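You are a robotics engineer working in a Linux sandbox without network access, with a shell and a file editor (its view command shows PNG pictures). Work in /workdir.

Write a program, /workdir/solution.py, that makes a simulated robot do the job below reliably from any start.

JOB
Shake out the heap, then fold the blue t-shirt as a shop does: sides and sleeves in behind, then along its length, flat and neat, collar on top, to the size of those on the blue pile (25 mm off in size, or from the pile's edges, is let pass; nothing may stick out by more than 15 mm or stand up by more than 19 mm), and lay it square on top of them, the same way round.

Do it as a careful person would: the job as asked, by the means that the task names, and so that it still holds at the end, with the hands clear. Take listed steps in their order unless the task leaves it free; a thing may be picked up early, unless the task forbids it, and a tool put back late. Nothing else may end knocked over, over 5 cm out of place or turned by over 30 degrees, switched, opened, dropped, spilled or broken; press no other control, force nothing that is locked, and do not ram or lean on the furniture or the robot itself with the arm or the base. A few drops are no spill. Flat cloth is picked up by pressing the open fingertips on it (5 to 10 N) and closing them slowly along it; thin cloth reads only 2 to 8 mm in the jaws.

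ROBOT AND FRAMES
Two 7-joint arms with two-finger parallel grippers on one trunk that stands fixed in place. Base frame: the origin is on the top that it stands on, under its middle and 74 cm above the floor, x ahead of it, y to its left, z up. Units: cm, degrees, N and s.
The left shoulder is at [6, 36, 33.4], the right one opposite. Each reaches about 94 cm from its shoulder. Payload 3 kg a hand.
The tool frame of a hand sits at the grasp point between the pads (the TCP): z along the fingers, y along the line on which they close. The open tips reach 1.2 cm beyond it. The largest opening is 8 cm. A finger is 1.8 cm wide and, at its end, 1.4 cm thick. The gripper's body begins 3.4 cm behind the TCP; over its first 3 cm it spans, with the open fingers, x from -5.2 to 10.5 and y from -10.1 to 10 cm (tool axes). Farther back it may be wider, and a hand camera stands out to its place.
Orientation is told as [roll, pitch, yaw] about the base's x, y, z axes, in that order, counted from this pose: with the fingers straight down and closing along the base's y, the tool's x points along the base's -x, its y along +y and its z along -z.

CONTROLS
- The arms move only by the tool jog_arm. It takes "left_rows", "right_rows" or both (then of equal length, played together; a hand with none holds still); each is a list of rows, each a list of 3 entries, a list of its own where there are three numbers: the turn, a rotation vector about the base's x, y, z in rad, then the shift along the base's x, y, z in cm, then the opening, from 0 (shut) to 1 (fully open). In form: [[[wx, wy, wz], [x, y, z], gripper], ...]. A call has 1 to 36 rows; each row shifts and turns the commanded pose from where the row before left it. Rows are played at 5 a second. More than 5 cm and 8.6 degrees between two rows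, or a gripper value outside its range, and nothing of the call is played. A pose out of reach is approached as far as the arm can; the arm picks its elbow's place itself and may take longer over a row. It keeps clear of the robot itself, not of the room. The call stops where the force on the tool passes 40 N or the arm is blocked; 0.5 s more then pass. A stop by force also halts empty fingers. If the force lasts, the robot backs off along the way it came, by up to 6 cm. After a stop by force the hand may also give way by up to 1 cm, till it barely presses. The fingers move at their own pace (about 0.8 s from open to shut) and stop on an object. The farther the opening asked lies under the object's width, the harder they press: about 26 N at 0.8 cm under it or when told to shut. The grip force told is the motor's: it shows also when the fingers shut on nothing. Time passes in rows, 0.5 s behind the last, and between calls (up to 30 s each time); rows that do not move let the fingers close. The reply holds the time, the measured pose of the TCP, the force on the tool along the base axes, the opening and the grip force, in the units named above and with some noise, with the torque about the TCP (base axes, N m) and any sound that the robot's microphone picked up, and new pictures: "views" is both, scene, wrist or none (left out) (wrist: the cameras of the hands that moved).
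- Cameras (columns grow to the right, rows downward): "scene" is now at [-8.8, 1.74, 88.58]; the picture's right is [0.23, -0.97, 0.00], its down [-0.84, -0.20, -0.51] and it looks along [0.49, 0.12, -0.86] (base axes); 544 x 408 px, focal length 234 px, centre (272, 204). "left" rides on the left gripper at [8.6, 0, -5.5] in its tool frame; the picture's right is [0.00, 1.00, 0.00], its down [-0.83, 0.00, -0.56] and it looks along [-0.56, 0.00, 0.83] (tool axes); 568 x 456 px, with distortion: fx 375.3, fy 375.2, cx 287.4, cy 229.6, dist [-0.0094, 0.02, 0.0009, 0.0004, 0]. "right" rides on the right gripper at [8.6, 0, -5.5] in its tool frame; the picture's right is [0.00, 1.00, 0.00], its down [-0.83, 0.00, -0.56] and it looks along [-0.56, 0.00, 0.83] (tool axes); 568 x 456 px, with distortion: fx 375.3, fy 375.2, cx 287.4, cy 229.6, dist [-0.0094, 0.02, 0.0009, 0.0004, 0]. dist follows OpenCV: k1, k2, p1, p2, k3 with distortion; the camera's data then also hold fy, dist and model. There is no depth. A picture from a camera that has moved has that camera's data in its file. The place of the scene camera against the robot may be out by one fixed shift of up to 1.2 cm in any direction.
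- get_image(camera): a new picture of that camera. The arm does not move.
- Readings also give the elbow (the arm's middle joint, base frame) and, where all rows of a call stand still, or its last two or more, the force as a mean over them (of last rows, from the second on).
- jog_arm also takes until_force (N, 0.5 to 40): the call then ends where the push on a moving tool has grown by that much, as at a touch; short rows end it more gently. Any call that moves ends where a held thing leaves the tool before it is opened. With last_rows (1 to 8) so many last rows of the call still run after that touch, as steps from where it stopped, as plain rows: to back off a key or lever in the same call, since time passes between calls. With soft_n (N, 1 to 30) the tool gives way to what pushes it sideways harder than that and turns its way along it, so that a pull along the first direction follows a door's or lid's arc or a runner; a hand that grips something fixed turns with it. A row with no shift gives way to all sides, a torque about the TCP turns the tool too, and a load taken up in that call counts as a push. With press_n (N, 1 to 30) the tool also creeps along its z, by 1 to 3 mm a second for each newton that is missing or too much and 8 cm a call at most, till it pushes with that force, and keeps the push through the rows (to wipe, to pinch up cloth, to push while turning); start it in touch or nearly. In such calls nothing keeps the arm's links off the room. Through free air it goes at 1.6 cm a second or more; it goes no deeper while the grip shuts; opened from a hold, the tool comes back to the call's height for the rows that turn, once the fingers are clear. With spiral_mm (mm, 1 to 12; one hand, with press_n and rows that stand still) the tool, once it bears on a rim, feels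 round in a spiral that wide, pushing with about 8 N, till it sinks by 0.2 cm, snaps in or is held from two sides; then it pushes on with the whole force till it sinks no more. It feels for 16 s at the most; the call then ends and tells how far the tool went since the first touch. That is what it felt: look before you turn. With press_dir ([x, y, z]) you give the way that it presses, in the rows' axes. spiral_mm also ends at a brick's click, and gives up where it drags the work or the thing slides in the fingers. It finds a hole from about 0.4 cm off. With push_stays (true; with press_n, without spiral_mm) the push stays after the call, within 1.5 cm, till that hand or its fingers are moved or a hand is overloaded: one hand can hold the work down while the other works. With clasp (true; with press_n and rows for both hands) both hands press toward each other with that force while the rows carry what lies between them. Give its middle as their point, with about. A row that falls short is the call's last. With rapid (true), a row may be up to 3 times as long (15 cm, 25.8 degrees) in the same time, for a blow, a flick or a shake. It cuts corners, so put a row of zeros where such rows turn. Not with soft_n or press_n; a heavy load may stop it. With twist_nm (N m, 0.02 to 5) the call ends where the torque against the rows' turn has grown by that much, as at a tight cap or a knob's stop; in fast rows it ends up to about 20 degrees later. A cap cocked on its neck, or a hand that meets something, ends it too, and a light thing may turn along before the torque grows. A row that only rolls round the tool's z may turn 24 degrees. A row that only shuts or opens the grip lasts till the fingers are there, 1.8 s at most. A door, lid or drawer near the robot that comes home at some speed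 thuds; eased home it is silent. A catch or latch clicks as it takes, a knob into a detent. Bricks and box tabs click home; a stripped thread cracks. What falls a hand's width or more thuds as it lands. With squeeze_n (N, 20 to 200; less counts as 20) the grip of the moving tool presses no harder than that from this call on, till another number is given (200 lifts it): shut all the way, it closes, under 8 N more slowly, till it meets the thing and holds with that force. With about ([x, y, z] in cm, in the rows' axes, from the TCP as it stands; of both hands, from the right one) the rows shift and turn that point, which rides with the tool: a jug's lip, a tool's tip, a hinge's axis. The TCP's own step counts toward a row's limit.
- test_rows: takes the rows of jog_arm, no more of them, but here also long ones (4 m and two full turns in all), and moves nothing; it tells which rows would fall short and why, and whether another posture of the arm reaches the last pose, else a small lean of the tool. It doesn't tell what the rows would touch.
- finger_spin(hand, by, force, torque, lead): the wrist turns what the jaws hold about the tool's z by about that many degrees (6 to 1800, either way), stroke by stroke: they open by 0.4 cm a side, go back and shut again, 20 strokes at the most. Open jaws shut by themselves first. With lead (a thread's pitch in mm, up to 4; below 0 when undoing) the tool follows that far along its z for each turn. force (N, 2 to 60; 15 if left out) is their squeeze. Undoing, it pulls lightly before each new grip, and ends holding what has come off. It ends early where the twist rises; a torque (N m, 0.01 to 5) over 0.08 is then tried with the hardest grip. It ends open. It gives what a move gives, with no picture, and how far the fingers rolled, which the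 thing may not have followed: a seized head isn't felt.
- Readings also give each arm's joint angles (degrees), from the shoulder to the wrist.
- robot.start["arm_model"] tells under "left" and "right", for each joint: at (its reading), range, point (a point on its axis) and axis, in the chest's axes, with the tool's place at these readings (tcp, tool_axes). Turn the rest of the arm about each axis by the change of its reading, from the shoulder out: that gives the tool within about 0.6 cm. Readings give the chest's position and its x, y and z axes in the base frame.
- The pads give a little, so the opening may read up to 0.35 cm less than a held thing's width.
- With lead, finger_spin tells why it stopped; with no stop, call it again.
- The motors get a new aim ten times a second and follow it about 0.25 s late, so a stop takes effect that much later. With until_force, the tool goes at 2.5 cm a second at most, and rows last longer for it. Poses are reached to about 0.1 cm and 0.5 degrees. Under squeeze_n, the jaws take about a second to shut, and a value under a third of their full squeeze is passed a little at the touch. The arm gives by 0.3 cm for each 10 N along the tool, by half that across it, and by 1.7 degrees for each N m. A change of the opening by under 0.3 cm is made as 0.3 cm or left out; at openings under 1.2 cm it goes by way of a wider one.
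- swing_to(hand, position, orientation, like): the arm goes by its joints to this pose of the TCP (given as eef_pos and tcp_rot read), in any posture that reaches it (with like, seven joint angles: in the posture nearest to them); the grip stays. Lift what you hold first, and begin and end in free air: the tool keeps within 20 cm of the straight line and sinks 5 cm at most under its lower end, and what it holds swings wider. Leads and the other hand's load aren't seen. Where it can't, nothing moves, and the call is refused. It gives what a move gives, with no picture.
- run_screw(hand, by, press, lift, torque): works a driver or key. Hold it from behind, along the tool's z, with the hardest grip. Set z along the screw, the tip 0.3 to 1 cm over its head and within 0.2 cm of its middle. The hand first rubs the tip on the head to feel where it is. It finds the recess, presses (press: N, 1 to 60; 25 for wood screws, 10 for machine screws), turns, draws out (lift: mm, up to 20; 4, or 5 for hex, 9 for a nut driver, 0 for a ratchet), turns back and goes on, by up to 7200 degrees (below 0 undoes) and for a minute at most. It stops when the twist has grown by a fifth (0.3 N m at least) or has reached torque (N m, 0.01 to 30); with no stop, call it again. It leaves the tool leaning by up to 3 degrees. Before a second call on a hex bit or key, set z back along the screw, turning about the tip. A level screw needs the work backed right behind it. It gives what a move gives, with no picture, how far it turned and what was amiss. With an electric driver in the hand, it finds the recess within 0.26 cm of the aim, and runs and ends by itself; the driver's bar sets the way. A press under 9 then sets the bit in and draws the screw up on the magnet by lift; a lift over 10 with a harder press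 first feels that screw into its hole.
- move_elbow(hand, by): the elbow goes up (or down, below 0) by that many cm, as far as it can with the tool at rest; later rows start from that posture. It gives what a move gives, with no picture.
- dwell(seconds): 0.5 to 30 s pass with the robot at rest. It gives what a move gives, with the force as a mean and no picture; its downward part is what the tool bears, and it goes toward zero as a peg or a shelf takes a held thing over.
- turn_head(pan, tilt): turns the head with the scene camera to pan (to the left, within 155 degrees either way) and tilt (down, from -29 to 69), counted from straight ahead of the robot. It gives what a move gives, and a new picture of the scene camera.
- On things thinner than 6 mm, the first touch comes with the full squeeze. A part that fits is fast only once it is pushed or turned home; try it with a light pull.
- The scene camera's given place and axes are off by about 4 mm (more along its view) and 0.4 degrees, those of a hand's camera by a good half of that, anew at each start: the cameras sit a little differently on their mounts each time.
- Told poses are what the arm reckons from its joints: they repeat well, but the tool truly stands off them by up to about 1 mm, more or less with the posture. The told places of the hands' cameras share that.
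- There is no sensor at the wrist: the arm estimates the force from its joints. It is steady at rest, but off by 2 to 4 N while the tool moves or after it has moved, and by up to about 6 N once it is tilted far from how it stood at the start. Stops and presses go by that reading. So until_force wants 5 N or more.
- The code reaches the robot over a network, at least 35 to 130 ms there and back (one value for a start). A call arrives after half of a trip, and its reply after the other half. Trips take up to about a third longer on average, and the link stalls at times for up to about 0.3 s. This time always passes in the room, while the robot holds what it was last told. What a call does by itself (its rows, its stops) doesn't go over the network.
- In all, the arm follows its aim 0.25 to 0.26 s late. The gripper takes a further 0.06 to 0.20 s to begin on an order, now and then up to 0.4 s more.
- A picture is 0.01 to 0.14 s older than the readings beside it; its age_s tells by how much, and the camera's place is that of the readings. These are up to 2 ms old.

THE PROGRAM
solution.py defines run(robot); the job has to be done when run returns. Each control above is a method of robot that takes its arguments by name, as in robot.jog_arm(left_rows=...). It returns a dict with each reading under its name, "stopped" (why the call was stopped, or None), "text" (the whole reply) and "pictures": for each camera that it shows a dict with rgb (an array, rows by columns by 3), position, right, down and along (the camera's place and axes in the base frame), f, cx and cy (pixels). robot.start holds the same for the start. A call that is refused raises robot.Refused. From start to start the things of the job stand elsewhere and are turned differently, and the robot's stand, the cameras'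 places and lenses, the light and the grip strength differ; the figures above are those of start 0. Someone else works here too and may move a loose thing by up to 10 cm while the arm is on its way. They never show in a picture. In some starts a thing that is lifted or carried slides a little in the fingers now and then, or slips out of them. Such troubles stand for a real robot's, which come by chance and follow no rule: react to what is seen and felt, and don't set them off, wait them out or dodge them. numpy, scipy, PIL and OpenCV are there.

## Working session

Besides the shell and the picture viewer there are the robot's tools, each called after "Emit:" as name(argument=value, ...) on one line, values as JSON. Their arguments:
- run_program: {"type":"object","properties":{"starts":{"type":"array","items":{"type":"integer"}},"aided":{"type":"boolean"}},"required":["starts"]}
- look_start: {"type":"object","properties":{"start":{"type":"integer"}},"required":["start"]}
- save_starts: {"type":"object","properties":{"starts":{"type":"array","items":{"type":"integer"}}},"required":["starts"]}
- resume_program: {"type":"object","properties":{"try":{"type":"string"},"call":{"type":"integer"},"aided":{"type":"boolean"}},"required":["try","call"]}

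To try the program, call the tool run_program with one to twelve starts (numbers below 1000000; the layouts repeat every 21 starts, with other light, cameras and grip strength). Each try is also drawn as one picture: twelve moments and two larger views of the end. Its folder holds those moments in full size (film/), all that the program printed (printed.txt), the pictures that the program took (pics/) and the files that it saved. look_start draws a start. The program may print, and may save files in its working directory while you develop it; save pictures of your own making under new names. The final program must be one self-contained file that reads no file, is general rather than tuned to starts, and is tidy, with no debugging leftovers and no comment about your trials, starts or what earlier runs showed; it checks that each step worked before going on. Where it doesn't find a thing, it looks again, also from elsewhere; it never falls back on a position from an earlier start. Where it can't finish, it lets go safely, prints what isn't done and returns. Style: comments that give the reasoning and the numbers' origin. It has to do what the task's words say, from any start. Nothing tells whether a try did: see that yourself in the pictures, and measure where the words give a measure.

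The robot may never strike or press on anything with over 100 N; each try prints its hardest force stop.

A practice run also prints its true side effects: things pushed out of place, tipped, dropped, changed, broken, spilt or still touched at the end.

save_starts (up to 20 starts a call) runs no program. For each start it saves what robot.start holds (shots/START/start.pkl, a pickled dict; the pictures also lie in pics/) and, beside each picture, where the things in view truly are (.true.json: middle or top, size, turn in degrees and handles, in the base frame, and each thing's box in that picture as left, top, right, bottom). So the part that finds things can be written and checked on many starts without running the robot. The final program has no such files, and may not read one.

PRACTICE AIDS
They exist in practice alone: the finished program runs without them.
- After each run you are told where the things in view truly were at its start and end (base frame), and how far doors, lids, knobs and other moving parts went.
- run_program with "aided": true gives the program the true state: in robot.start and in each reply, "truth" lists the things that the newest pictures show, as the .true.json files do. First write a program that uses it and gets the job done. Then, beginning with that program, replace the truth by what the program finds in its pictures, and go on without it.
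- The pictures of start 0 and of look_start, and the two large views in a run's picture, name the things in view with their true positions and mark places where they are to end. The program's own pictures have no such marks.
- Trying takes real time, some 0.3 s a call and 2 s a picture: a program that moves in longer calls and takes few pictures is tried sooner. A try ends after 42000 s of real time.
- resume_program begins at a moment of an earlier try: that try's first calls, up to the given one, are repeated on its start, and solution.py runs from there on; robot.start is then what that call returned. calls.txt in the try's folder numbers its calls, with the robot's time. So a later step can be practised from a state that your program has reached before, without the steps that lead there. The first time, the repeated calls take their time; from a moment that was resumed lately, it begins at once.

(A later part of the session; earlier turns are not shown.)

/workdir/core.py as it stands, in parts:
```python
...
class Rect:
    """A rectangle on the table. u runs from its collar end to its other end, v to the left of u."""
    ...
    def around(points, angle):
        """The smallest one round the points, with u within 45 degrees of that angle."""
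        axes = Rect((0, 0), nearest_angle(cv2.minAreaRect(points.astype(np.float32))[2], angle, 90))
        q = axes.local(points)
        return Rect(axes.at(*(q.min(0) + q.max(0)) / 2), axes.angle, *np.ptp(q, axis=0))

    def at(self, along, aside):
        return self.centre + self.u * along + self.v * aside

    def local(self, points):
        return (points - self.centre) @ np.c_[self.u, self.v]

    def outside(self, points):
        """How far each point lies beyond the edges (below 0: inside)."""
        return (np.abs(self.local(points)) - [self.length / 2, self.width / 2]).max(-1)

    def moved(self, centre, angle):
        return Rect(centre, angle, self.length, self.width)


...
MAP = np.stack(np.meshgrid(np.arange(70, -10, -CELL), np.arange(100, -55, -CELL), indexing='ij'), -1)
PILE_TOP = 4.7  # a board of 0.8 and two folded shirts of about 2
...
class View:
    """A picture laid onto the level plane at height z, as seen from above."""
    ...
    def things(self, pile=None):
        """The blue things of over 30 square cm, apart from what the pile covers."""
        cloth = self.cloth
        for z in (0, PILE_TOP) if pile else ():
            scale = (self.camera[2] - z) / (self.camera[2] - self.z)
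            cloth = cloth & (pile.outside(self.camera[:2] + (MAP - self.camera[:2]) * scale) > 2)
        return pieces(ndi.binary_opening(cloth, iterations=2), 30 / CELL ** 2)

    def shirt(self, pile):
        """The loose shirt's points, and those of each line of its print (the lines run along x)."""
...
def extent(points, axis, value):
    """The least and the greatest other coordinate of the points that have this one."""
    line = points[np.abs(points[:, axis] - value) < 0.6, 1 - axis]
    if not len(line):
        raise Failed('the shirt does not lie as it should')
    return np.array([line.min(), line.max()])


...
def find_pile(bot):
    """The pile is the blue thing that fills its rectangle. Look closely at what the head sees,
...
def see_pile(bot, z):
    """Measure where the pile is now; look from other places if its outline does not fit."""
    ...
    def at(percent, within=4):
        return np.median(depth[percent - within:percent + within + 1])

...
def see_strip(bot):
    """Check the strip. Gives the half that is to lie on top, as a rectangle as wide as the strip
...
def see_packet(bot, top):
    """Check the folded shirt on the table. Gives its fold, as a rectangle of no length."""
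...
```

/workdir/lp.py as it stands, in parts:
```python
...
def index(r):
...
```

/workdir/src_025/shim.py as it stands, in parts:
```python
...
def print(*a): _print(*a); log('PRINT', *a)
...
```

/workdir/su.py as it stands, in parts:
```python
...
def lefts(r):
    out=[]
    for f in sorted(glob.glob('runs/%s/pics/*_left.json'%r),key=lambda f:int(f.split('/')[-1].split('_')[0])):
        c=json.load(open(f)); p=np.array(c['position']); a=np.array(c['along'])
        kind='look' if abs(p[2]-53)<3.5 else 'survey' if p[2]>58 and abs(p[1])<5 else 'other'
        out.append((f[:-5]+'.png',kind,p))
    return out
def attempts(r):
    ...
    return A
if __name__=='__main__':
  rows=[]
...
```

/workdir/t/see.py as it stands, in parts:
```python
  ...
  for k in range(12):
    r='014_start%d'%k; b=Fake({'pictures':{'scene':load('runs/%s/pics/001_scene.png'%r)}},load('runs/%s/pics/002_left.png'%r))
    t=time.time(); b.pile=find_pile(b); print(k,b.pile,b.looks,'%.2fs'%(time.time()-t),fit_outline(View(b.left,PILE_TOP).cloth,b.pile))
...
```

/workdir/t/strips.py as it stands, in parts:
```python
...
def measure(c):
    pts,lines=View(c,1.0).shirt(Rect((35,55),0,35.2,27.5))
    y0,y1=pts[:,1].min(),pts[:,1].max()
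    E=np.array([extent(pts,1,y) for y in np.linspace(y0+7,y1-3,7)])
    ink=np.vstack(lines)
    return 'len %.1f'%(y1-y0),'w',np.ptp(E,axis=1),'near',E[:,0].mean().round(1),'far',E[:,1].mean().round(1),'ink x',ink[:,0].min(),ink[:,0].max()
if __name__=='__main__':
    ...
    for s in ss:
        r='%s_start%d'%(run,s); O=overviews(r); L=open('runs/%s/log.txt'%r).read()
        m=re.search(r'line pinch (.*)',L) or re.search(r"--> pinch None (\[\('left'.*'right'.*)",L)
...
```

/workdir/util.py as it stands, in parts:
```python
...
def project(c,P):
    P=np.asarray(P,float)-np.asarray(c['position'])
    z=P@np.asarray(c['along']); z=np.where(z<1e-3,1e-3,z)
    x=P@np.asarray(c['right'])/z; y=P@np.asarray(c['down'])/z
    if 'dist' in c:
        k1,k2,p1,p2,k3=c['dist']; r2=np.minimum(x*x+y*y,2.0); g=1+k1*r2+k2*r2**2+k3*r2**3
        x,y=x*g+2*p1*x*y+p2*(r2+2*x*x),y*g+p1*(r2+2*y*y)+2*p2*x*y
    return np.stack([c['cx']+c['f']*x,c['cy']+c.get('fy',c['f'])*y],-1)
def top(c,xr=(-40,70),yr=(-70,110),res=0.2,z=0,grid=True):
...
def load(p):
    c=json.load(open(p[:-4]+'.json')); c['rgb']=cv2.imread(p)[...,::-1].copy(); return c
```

View /workdir/runs/025_start102/film.png

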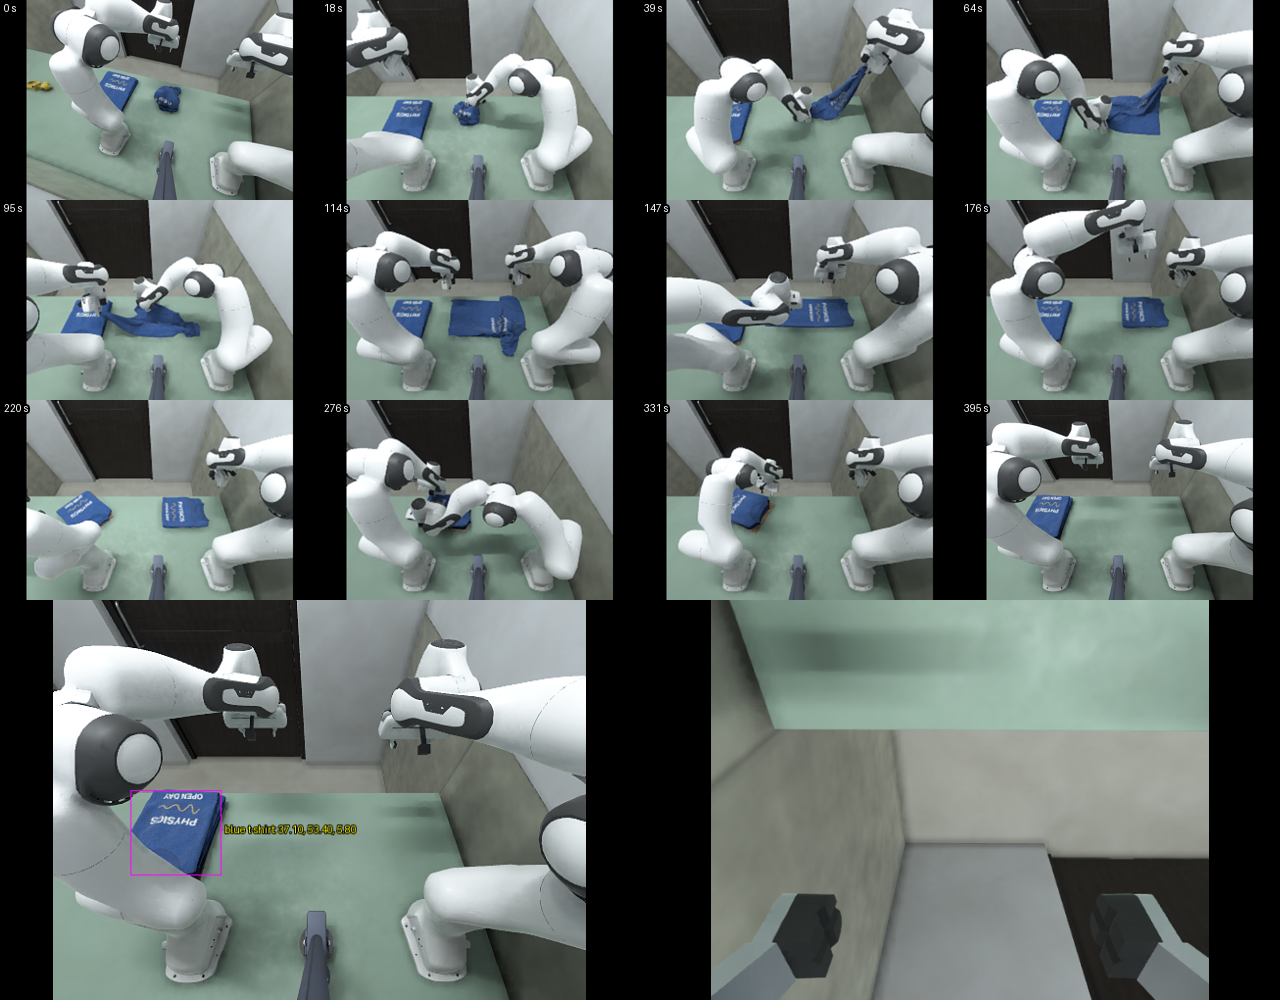

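```bash
cd /workdir; grep -h -o '"name": "[a-z -]*"' shots/*/pics/*.true.json | sort | uniq -c; python3 - <<'E'
import json,glob
n=0
for f in sorted(glob.glob('shots/*/pics/*.true.json')):
    j=json.load(open(f))
    for t in (j if isinstance(j,list) else j.get('things',j)):
        if 'folded' in t['name'] or 'board' in t['name']:
            n+=1
            if n<7: print(f,t)
import cv2,numpy as np
from su import *
A=attempts('025_start102')[-1]
ims=[top(load(A['before']),(22,60),(2,48),.08,4.7),top(load(A['stack']),(22,60),(2,48),.08,6)]
e=top(load(A['end']),(15,58),(36,72),.08,6)
ims.append(e[:ims[0].shape[0]])
cv2.imwrite('/tmp/m.png',np.hstack(ims))
E
```

```text
     60 "name": "blue t-shirt"
```

View /tmp/m.png

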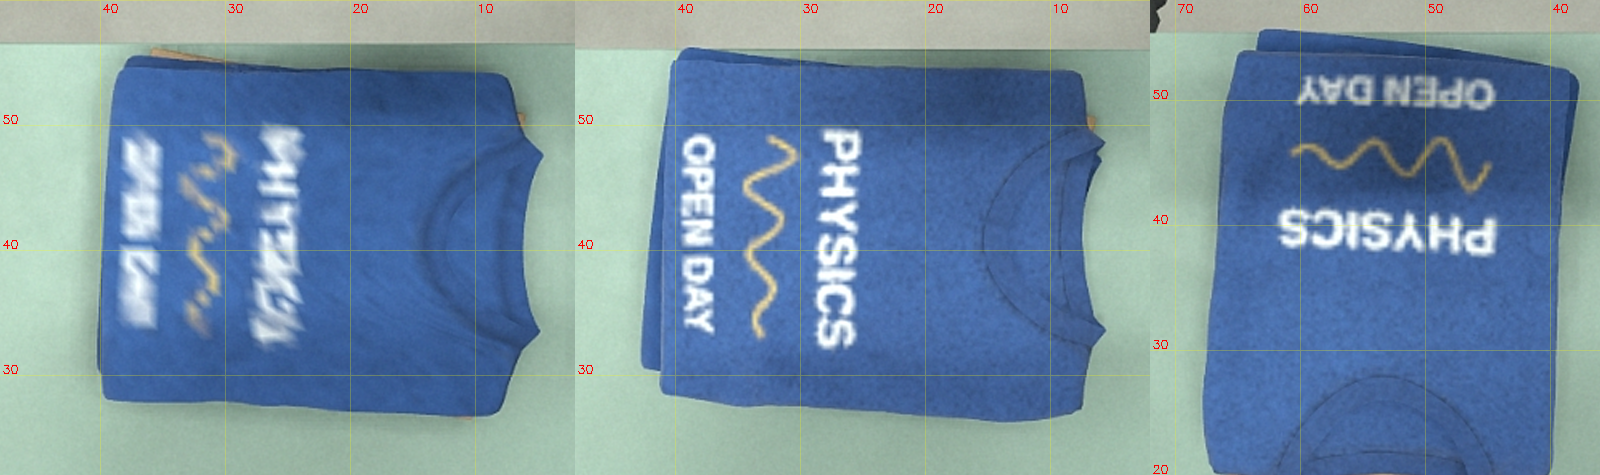

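```bash
cd /workdir; cat > me.py <<'E'
import sys,numpy as np,cv2
from su import *
import core
from core import View,Rect,MAP,extent
np.set_printoptions(precision=1,suppress=True,linewidth=200,floatmode='fixed')
TRUE={100:(35.1,62.3,93),101:(31.8,57.6,90),102:(34.8,53.2,87),103:(31.4,59.7,98),104:(34.1,62.0,88),105:(36.5,60.5,90),106:(37.1,62.5,93),107:(34.5,57.6,92),108:(35.1,52.5,91),109:(33.3,55.8,87),110:(33.2,58.5,87),111:(33.3,59.6,96)}
def local_view(pic,R,z,res=.1):
    a,b=np.meshgrid(np.arange(23,-22,-res),np.arange(19,-19,-res),indexing='ij')
    P=R.centre+a[...,None]*R.u+b[...,None]*R.v
    from util import project
    uv=project(pic,np.dstack([P,a*0+z])).astype(np.float32)
    im=cv2.remap(np.ascontiguousarray(pic['rgb'][...,::-1]),uv[...,0],uv[...,1],cv2.INTER_CUBIC)
    px=lambda a,b:(int((19-b)/res),int((23-a)/res))
    cv2.rectangle(im,px(17.6,13.75),px(-17.6,-13.75),(0,255,255),1)
    cv2.rectangle(im,px(20.1,16.25),px(-20.1,-16.25),(0,0,255),1)
    return im
def main(run,TRUE):
    ims=[]
    for s,(x,y,a) in TRUE.items():
        r='%s_start%d'%(run,s); R=Rect((x,y),a-90,35.2,27.5); pic=load(lefts(r)[-1][0])
        def pts(z):
            t=max(View(pic,z).things(),key=lambda t:(R.outside(MAP[t])<0).sum()); return R.local(MAP[t])
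        q,q5=pts(6.3),pts(5.2)
        e=np.array([extent(q,0,d) for d in (-12,-6,4,14)])
        f=np.array([extent(q,1,d)[1] for d in (-10,0,10)])
        print(s,'right',e[:,0],'left',e[:,1],'w',e[:,1]-e[:,0],'fold',f,'tips %.1f'%q5[:,0].min(),'len %.1f'%(q[:,0].max()-q5[:,0].min()))
        im=local_view(pic,R,6.3); cv2.putText(im,str(s),(3,20),0,.7,(0,0,0),2); ims.append(im)
    ims+=[ims[0]*0]*(-len(ims)%4)
    cv2.imwrite('/tmp/m.png',np.vstack([np.hstack(ims[i:i+4]) for i in range(0,len(ims),4)]))
if __name__=='__main__': main('025',TRUE)
E
python3 me.py; grep -h -E "^--> find_pile" runs/02[34]*/log.txt | cut -c15-140; grep -h -m1 -E "^--> see_pile" runs/02[34]*/log.txt | cut -c15-140
```

```text
100 right [-14.0 -14.3 -13.6 -13.5] left [15.1 15.1 14.0 13.3] w [29.1 29.3 27.6 26.8] fold [17.7 18.2 18.0] tips -16.9 len 35.1
101 right [-14.9 -14.9 -13.9 -14.1] left [12.9 12.9 12.6 12.4] w [27.8 27.8 26.5 26.5] fold [17.9 18.2 17.9] tips -17.3 len 35.5
102 right [-13.9 -13.8 -13.5 -14.2] left [13.7 13.8 13.6 13.5] w [27.6 27.6 27.1 27.7] fold [18.7 19.7 20.2] tips -16.9 len 37.2
103 right [-14.2 -13.8 -12.7 -13.3] left [13.0 13.0 12.7 12.7] w [27.3 26.8 25.4 26.0] fold [17.7 18.2 17.7] tips -17.3 len 35.5
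104 right [-13.7 -14.2 -13.9 -13.8] left [14.1 14.0 13.9 13.3] w [27.8 28.3 27.8 27.0] fold [16.8 17.4 17.3] tips -17.1 len 34.7
105 right [-15.2 -15.0 -14.0 -13.8] left [13.0 12.8 12.8 12.8] w [28.2 27.8 26.8 26.5] fold [17.8 18.0 17.8] tips -17.2 len 35.2
106 right [-12.9 -12.7 -12.5 -12.8] left [13.7 13.4 13.3 13.1] w [26.6 26.1 25.8 25.8] fold [17.7 17.7 17.0] tips -17.5 len 35.3
107 right [-13.7 -14.2 -13.3 -13.4] left [13.6 14.4 14.3 13.9] w [27.3 28.6 27.6 27.3] fold [18.4 18.7 18.3] tips -17.7 len 36.5
108 right [-12.8 -12.7 -12.3 -13.0] left [13.7 13.6 13.4 13.3] w [26.5 26.3 25.8 26.3] fold [17.7 17.9 17.8] tips -18.5 len 36.6
109 right [-14.5 -14.2 -13.1 -13.6] left [13.3 13.2 12.9 12.5] w [27.8 27.3 26.0 26.1] fold [16.5 17.2 17.2] tips -17.6 len 35.0
110 right [-14.7 -14.6 -13.3 -13.3] left [13.7 13.5 13.2 13.0] w [28.3 28.1 26.6 26.3] fold [18.6 18.4 18.3] tips -18.6 len 37.3
111 right [-15.7 -15.3 -14.3 -14.4] left [13.0 13.3 13.3 13.6] w [28.7 28.7 27.6 27.9] fold [17.5 17.5 17.4] tips -17.4 len 35.0
None (Rect(35.3 59.9 a=1.2 35.2x27.5), [('folde', 35.1, 60.3, 92.0), ('folde', 34.5, 59.8, 89.0)])
None (Rect(32.2 62.7 a=5.8 35.2x27.6), [('folde', 31.5, 62.6, 96.0), ('folde', 31.2, 61.6, 94.0)])
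None (Rect(36.2 50.1 a=0.0 35.0x27.2), [('folde', 35.9, 50.4, 91.0), ('folde', 35.3, 50.0, 88.0)])
None (Rect(32.2 59.0 a=5.9 35.2x27.4), [('folde', 31.4, 58.8, 97.0)])
None (Rect(35.5 62.1 a=4.3 35.2x27.6), [('folde', 34.9, 62.1, 95.0)])
None (Rect(33.7 56.1 a=-5.9 35.5x27.7), [('folde', 33.0, 56.6, 84.0)])
None (Rect(33.7 59.9 a=6.6 35.2x27.6), [('folde', 33.2, 59.8, 98.0)])
None (Rect(32.6 59.3 a=14.3 35.1x27.5), [('folde', 31.9, 59.4, 105.0)])
None (Rect(35.4 51.8 a=2.0 35.4x27.8), [('folde', 35.3, 51.8, 92.0), ('folde', 34.7, 51.3, 89.0)])
None (Rect(35.9 48.4 a=-1.1 35.1x27.4), [('folde', 35.2, 48.2, 89.0), ('folde', 34.7, 48.0, 87.0)])
None (Rect(32.8 59.0 a=-4.2 35.6x27.7), [('folde', 32.5, 59.1, 87.0)])
None (Rect(34.6 62.3 a=4.8 35.2x27.7), [('folde', 34.2, 62.4, 95.0), ('folde', 33.9, 61.4, 93.0)])
None (Rect(35.3 60.0 a=1.8 35.3x27.4), [('folde', 35.1, 60.3, 92.0), ('folde', 34.5, 59.8, 89.0)])
None (Rect(35.1 62.1 a=4.9 35.2x27.4), [('folde', 34.9, 62.1, 95.0), ('folde', 34.5, 61.2, 93.0)])
None (Rect(36.3 50.2 a=0.5 35.0x27.3), [('folde', 35.9, 50.4, 91.0), ('folde', 35.3, 50.0, 88.0)])
None (Rect(32.4 59.0 a=6.0 35.1x27.4), [('folde', 31.4, 58.8, 97.0)])
None (Rect(34.6 57.1 a=2.6 35.2x27.7), [('folde', 34.3, 57.1, 93.0)])
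None (Rect(35.1 51.8 a=1.8 35.4x27.7), [('folde', 35.3, 51.8, 92.0), ('folde', 34.7, 51.3, 89.0)])
None (Rect(33.6 56.3 a=-5.7 34.7x27.2), [('folde', 33.0, 56.6, 84.0)])
None (Rect(33.6 59.0 a=-4.4 35.4x27.5), [('folde', 32.9, 58.9, 86.0)])
None (Rect(33.6 59.5 a=7.1 35.4x27.6), [('folde', 33.2, 59.8, 98.0)])
None (Rect(34.2 57.2 a=3.5 35.6x27.8), [('folde', 33.6, 57.3, 94.0)])
None (Rect(32.3 59.7 a=14.2 35.4x27.6), [('folde', 31.9, 59.4, 105.0)])
None (Rect(32.3 61.4 a=8.8 35.4x27.7), [('folde', 32.0, 61.4, 100.0), ('folde', 31.8, 60.1, 97.0)])
one (Rect(35.1 60.0 a=1.4 35.2x27.5), [('folde', 35.1, 60.3, 92.0), ('folde', 34.5, 59.8, 89.0)])
one (Rect(32.1 62.6 a=6.0 35.2x27.6), [('folde', 31.5, 62.6, 96.0), ('folde', 31.2, 61.6, 94.0)])
one (Rect(36.2 50.2 a=0.2 35.0x27.2), [('folde', 35.9, 50.4, 91.0), ('folde', 35.3, 50.0, 88.0)])
one (Rect(33.6 56.2 a=-5.9 35.5x27.7), [('folde', 33.0, 56.6, 84.0), ('folde', 32.5, 56.8, 82.0)])
one (Rect(32.4 59.4 a=14.5 35.1x27.5), [('folde', 31.9, 59.4, 105.0), ('folde', 31.8, 58.7, 102.0)])
one (Rect(35.3 52.2 a=2.0 35.4x27.8), [('folde', 35.3, 51.8, 92.0), ('folde', 34.7, 51.3, 89.0)])
one (Rect(36.1 48.3 a=-0.9 35.1x27.4), [('folde', 35.2, 48.2, 89.0), ('folde', 34.7, 48.0, 87.0)])
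one (Rect(32.7 59.1 a=-4.2 35.6x27.7), [('folde', 32.5, 59.1, 87.0), ('folde', 32.0, 59.2, 84.0)])
one (Rect(34.4 62.2 a=5.0 35.2x27.7), [('folde', 34.2, 62.4, 95.0), ('folde', 33.9, 61.4, 93.0)])
one (Rect(35.2 62.2 a=4.6 35.2x27.4), [('folde', 34.9, 62.1, 95.0), ('folde', 34.5, 61.2, 93.0)])
one (Rect(36.2 50.1 a=0.8 35.0x27.3), [('folde', 35.9, 50.4, 91.0), ('folde', 35.3, 50.0, 88.0)])
one (Rect(33.7 59.4 a=7.1 35.4x27.6), [('folde', 33.2, 59.8, 98.0), ('folde', 32.9, 58.6, 95.0)])
one (Rect(34.1 57.0 a=3.7 35.6x27.8), [('folde', 33.6, 57.3, 94.0), ('folde', 33.2, 56.6, 91.0)])
one (Rect(32.3 62.0 a=9.0 35.4x27.7), [('folde', 32.0, 61.4, 100.0), ('folde', 31.8, 60.1, 97.0)])
```

View /tmp/m.png

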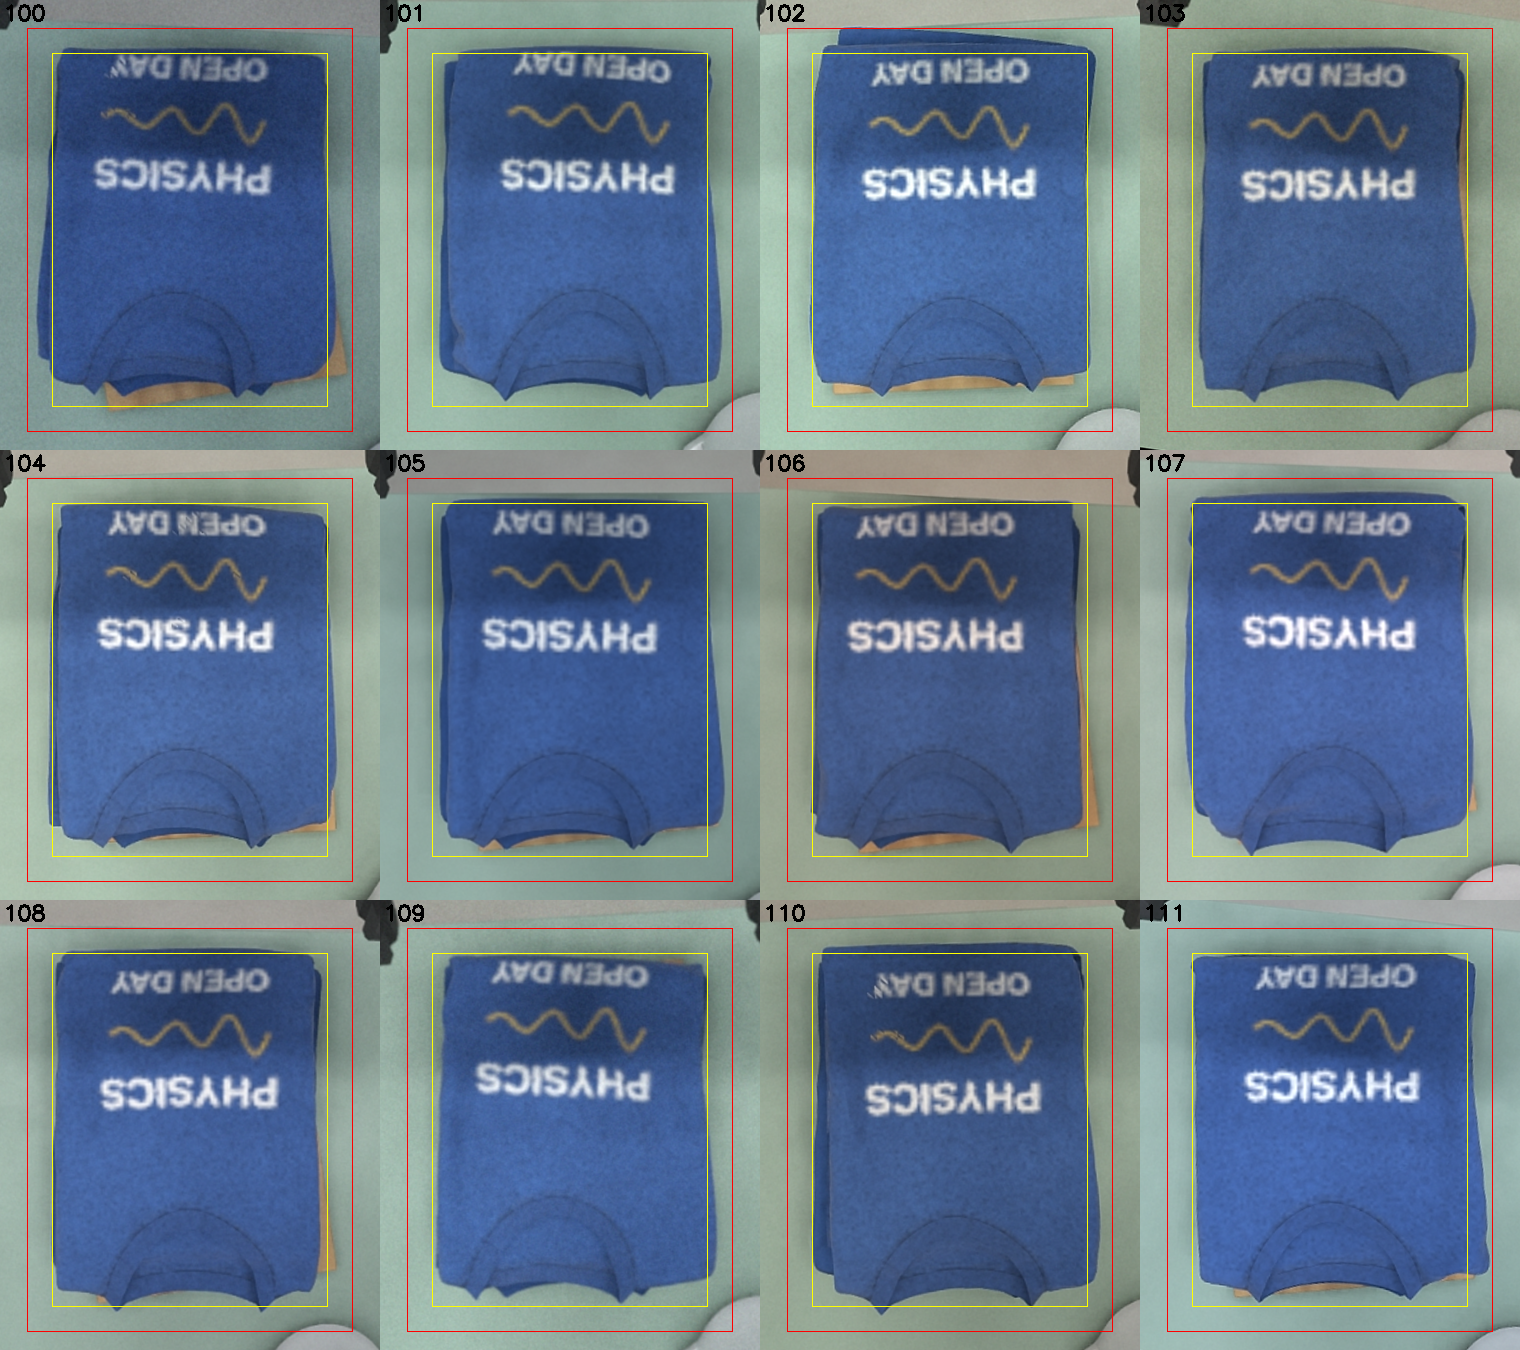

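```bash
cd /workdir; sed -n 84,104p runs/025_start102/calls.txt; cat > st102.py <<'E'
"""recompute the program's state from a run's pictures"""
import sys,numpy as np
from su import *
import core
from core import *
Rect.__repr__=lambda s:'Rect((%.3f,%.3f),%.3f,%.3f,%.3f)'%(*s.centre,s.angle,s.length,s.width)
class B:
    flaws=None
    def require(s,ok,f):
        if not ok: print('FLAW',f)
def state(r,k=-1):
    b=B(); A=attempts(r)[k]; L=lefts(r)
    b.state={'pictures':{'scene':load('runs/%s/pics/001_scene.png'%r)}}
    core.look=lambda bot,at,z:View(load(cur),z); core.survey=lambda bot,z:View(load(cur),z)
    cur=L[1][0]; find_pile(b); b.first=b.pile
    cur=A['strip']; top,pp=see_strip(b)
    if not A['before']: return b,top,pp,None
    i=[x[0] for x in L].index(A['before'])
    cur=L[i+1][0]; fold=see_packet(b,top); b.packet=View(load(cur),2.0).shirt(b.pile)[0]
    cur=A['before']; b.pile=b.pile.moved(L[i][2][:2]-[4.7,0],90); see_pile(b,PILE_TOP)
    cur=L[i+1][0]; fold=see_packet(b,top); b.packet=View(load(cur),2.0).shirt(b.pile)[0]
    return b,top,pp,fold
if __name__=='__main__':
    b,top,pp,fold=state('025_start102'); print(b.pile,top,pp,fold)
E
sed -i 's/^    cur=L\[i+1\]\[0\]; fold=see_packet(b,top); b.packet=View(load(cur),2.0).shirt(b.pile)\[0\]$/XX/;' st102.py; python3 - <<'E'
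s=open('/workdir/st102.py').read()
s=s.replace('XX\n','',1).replace('XX',"    cur=L[i+1][0]; fold=see_packet(b,top); b.packet=View(load(cur),2.0).shirt(b.pile)[0]")
open('/workdir/st102.py','w').write(s)
E
python3 st102.py; python3 - <<'E'
from st102 import *
import io,contextlib
for s in range(100,112):
    r='025_start%d'%s
    for k in range(len(attempts(r))):
        with contextlib.redirect_stdout(io.StringIO()): b,top,pp,fold=state(r,k)
        if fold is None: print(s,'strip only',(pp-b.print_place).round(1)); continue
        pk=Rect.around(b.packet,top.angle); q=top.local(b.packet)
        mid=[extent(q,0,q[:,0].min()+d).mean() for d in (7,q[:,0].max()-q[:,0].min()-5)]
        print(s,'print',(pp-b.print_place).round(1),'fold skew %.1f axis %.1f'%(fold.angle-top.angle,np.degrees(np.arctan2(mid[1]-mid[0],pk.length-12))),'packet %.1f x %.1f'%(pk.length,pk.width),'fold',fold.centre.round(1),'%.1f'%fold.width,'pile',b.pile.centre.round(1),'%.1f'%b.pile.angle,'collar in pile frame',b.pile.local(top.at(q[:,0].min()+7,mid[0])).round(1))
E
```

```text
84 251.2 s jog_arm
85 253.3 s swing_to
86 257.1 s jog_arm
87 258.3 s swing_to
88 259.4 s jog_arm
89 260.5 s jog_arm
90 269.5 s jog_arm
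91 270.9 s jog_arm
92 272.6 s jog_arm
93 276.5 s jog_arm
94 278.7 s jog_arm
95 280.5 s jog_arm
96 284.0 s jog_arm
97 285.2 s jog_arm
98 292.6 s jog_arm
99 293.7 s jog_arm
100 296.9 s jog_arm
101 301.3 s jog_arm
102 303.0 s jog_arm
103 306.2 s jog_arm
104 313.7 s jog_arm
The sides are folded in to 25.0 cm.
Rect((41.043,22.307),88.333,35.358,27.387) Rect((41.241,-24.270),89.171,35.658,25.015) [1.20588925 0.03125382] Rect((41.455,-3.237),88.627,0.000,26.283)
100 print [0.2 1.2] fold skew -0.6 axis 0.1 packet 34.5 x 27.2 fold [40.9 -2.1] 26.2 pile [44.2 23.7] 96.5 collar in pile frame [-52.3   9.1]
101 strip only [-3.4 -1.7]
101 print [-2.4 -0.6] fold skew 8.6 axis 9.4 packet 35.1 x 29.9 fold [40.4  2.1] 27.3 pile [41.3 27.1] 89.8 collar in pile frame [-53.6  -3. ]
101 print [ 0.7 -0.7] fold skew 0.5 axis 3.1 packet 34.2 x 26.3 fold [41.3 -2.5] 25.0 pile [39.8 22.5] 85.0 collar in pile frame [-51.3  -7. ]
102 print [-0.6  0.1] fold skew -0.5 axis 1.5 packet 35.0 x 26.7 fold [41.5 -3.2] 26.3 pile [41.  22.3] 88.3 collar in pile frame [-53.1  -2.1]
103 print [0.3 0.9] fold skew 1.1 axis 2.0 packet 34.9 x 25.8 fold [41.8  0.5] 24.8 pile [41.7 25.7] 90.8 collar in pile frame [-52.9  -0.4]
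104 print [0.1 1. ] fold skew -0.7 axis 2.5 packet 34.5 x 27.0 fold [41.  -1.9] 26.0 pile [42.8 23.7] 94.0 collar in pile frame [-52.5   4.5]
105 print [0.1 1.1] fold skew -1.5 axis 0.6 packet 34.2 x 26.7 fold [41.  -1.7] 25.0 pile [37.9 22.8] 82.1 collar in pile frame [-50.6 -10.4]
106 print [0.  1.3] fold skew -0.1 axis 1.5 packet 34.5 x 26.0 fold [40.6 -2.5] 24.8 pile [38.1 23.1] 84.8 collar in pile frame [-52.4  -7.9]
107 print [ 0.  -0.4] fold skew 0.7 axis 1.6 packet 35.8 x 28.0 fold [42.  -1.8] 26.6 pile [42.  24.1] 89.4 collar in pile frame [-54.4  -0.9]
108 print [-0.5  0.1] fold skew -0.0 axis 1.5 packet 35.4 x 26.2 fold [40.4 -1.5] 25.3 pile [41.  24.7] 87.9 collar in pile frame [-54.2  -1.9]
109 print [0.3 0.8] fold skew -0.3 axis 1.5 packet 34.0 x 26.2 fold [41.3 -3.5] 25.1 pile [39.4 21.5] 86.2 collar in pile frame [-51.5  -5.2]
110 print [-0.5  0.8] fold skew -0.7 axis 2.7 packet 36.4 x 26.2 fold [40.6 -1.1] 25.8 pile [40.2 25.3] 86.5 collar in pile frame [-55.1  -5. ]
111 print [0.4 0.7] fold skew -0.3 axis 2.6 packet 34.8 x 28.3 fold [41.5  0.5] 27.0 pile [41.4 26.3] 91.0 collar in pile frame [-53.2   0.2]
```

```bash
cd /workdir; md5sum solution.py; ls; ls runs | tail -30; wc -l solution.py src/*.py; ls runs/025_start102
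```

```text
a160bdbff9921acaa842e164b1965e45  solution.py
armstart.py
core.py
dry7.py
dry8.py
exp3.py
exp4.py
exp5.py
exp6.py
exp7.py
exp8.py
flip.py
hang.py
holds.py
hs.py
hv.py
kin.py
lg
lib0.py
lib1.py
lib2.py
lib3.py
lib4.py
log.txt
lp.py
me.py
mk
mock.py
montage.py
ov.py
ov2.py
ov3.py
picks.py
pics
pile.py
pile2.py
pk.py
prof.py
pushes.py
pushes19.py
res1.py
res2.py
runs
sc.py
seq.py
shots
solution.py
src
src_017
src_018
src_019
src_020
src_021
src_022
src_023
src_024
src_025
st.py
st102.py
start0
stereo.py
su.py
sv.py
t
tr.py
util.py
wd.py
023_start27
023_start29
023_start3
023_start31
023_start34
023_start37
024_start0
024_start1
024_start14
024_start19
024_start2
024_start3
024_start4
024_start5
024_start6
024_start7
024_start8
024_start9
025_start100
025_start101
025_start102
025_start103
025_start104
025_start105
025_start106
025_start107
025_start108
025_start109
025_start110
025_start111
  1281 solution.py
   383 src/a_robot.py
   122 src/b_see.py
   231 src/c_pile.py
   545 src/d_cloth.py
    17 src/pushtest.py
   102 src/shim.py
  2681 total
calls.txt
film
film.png
pics
printed.txt
solution.py
```

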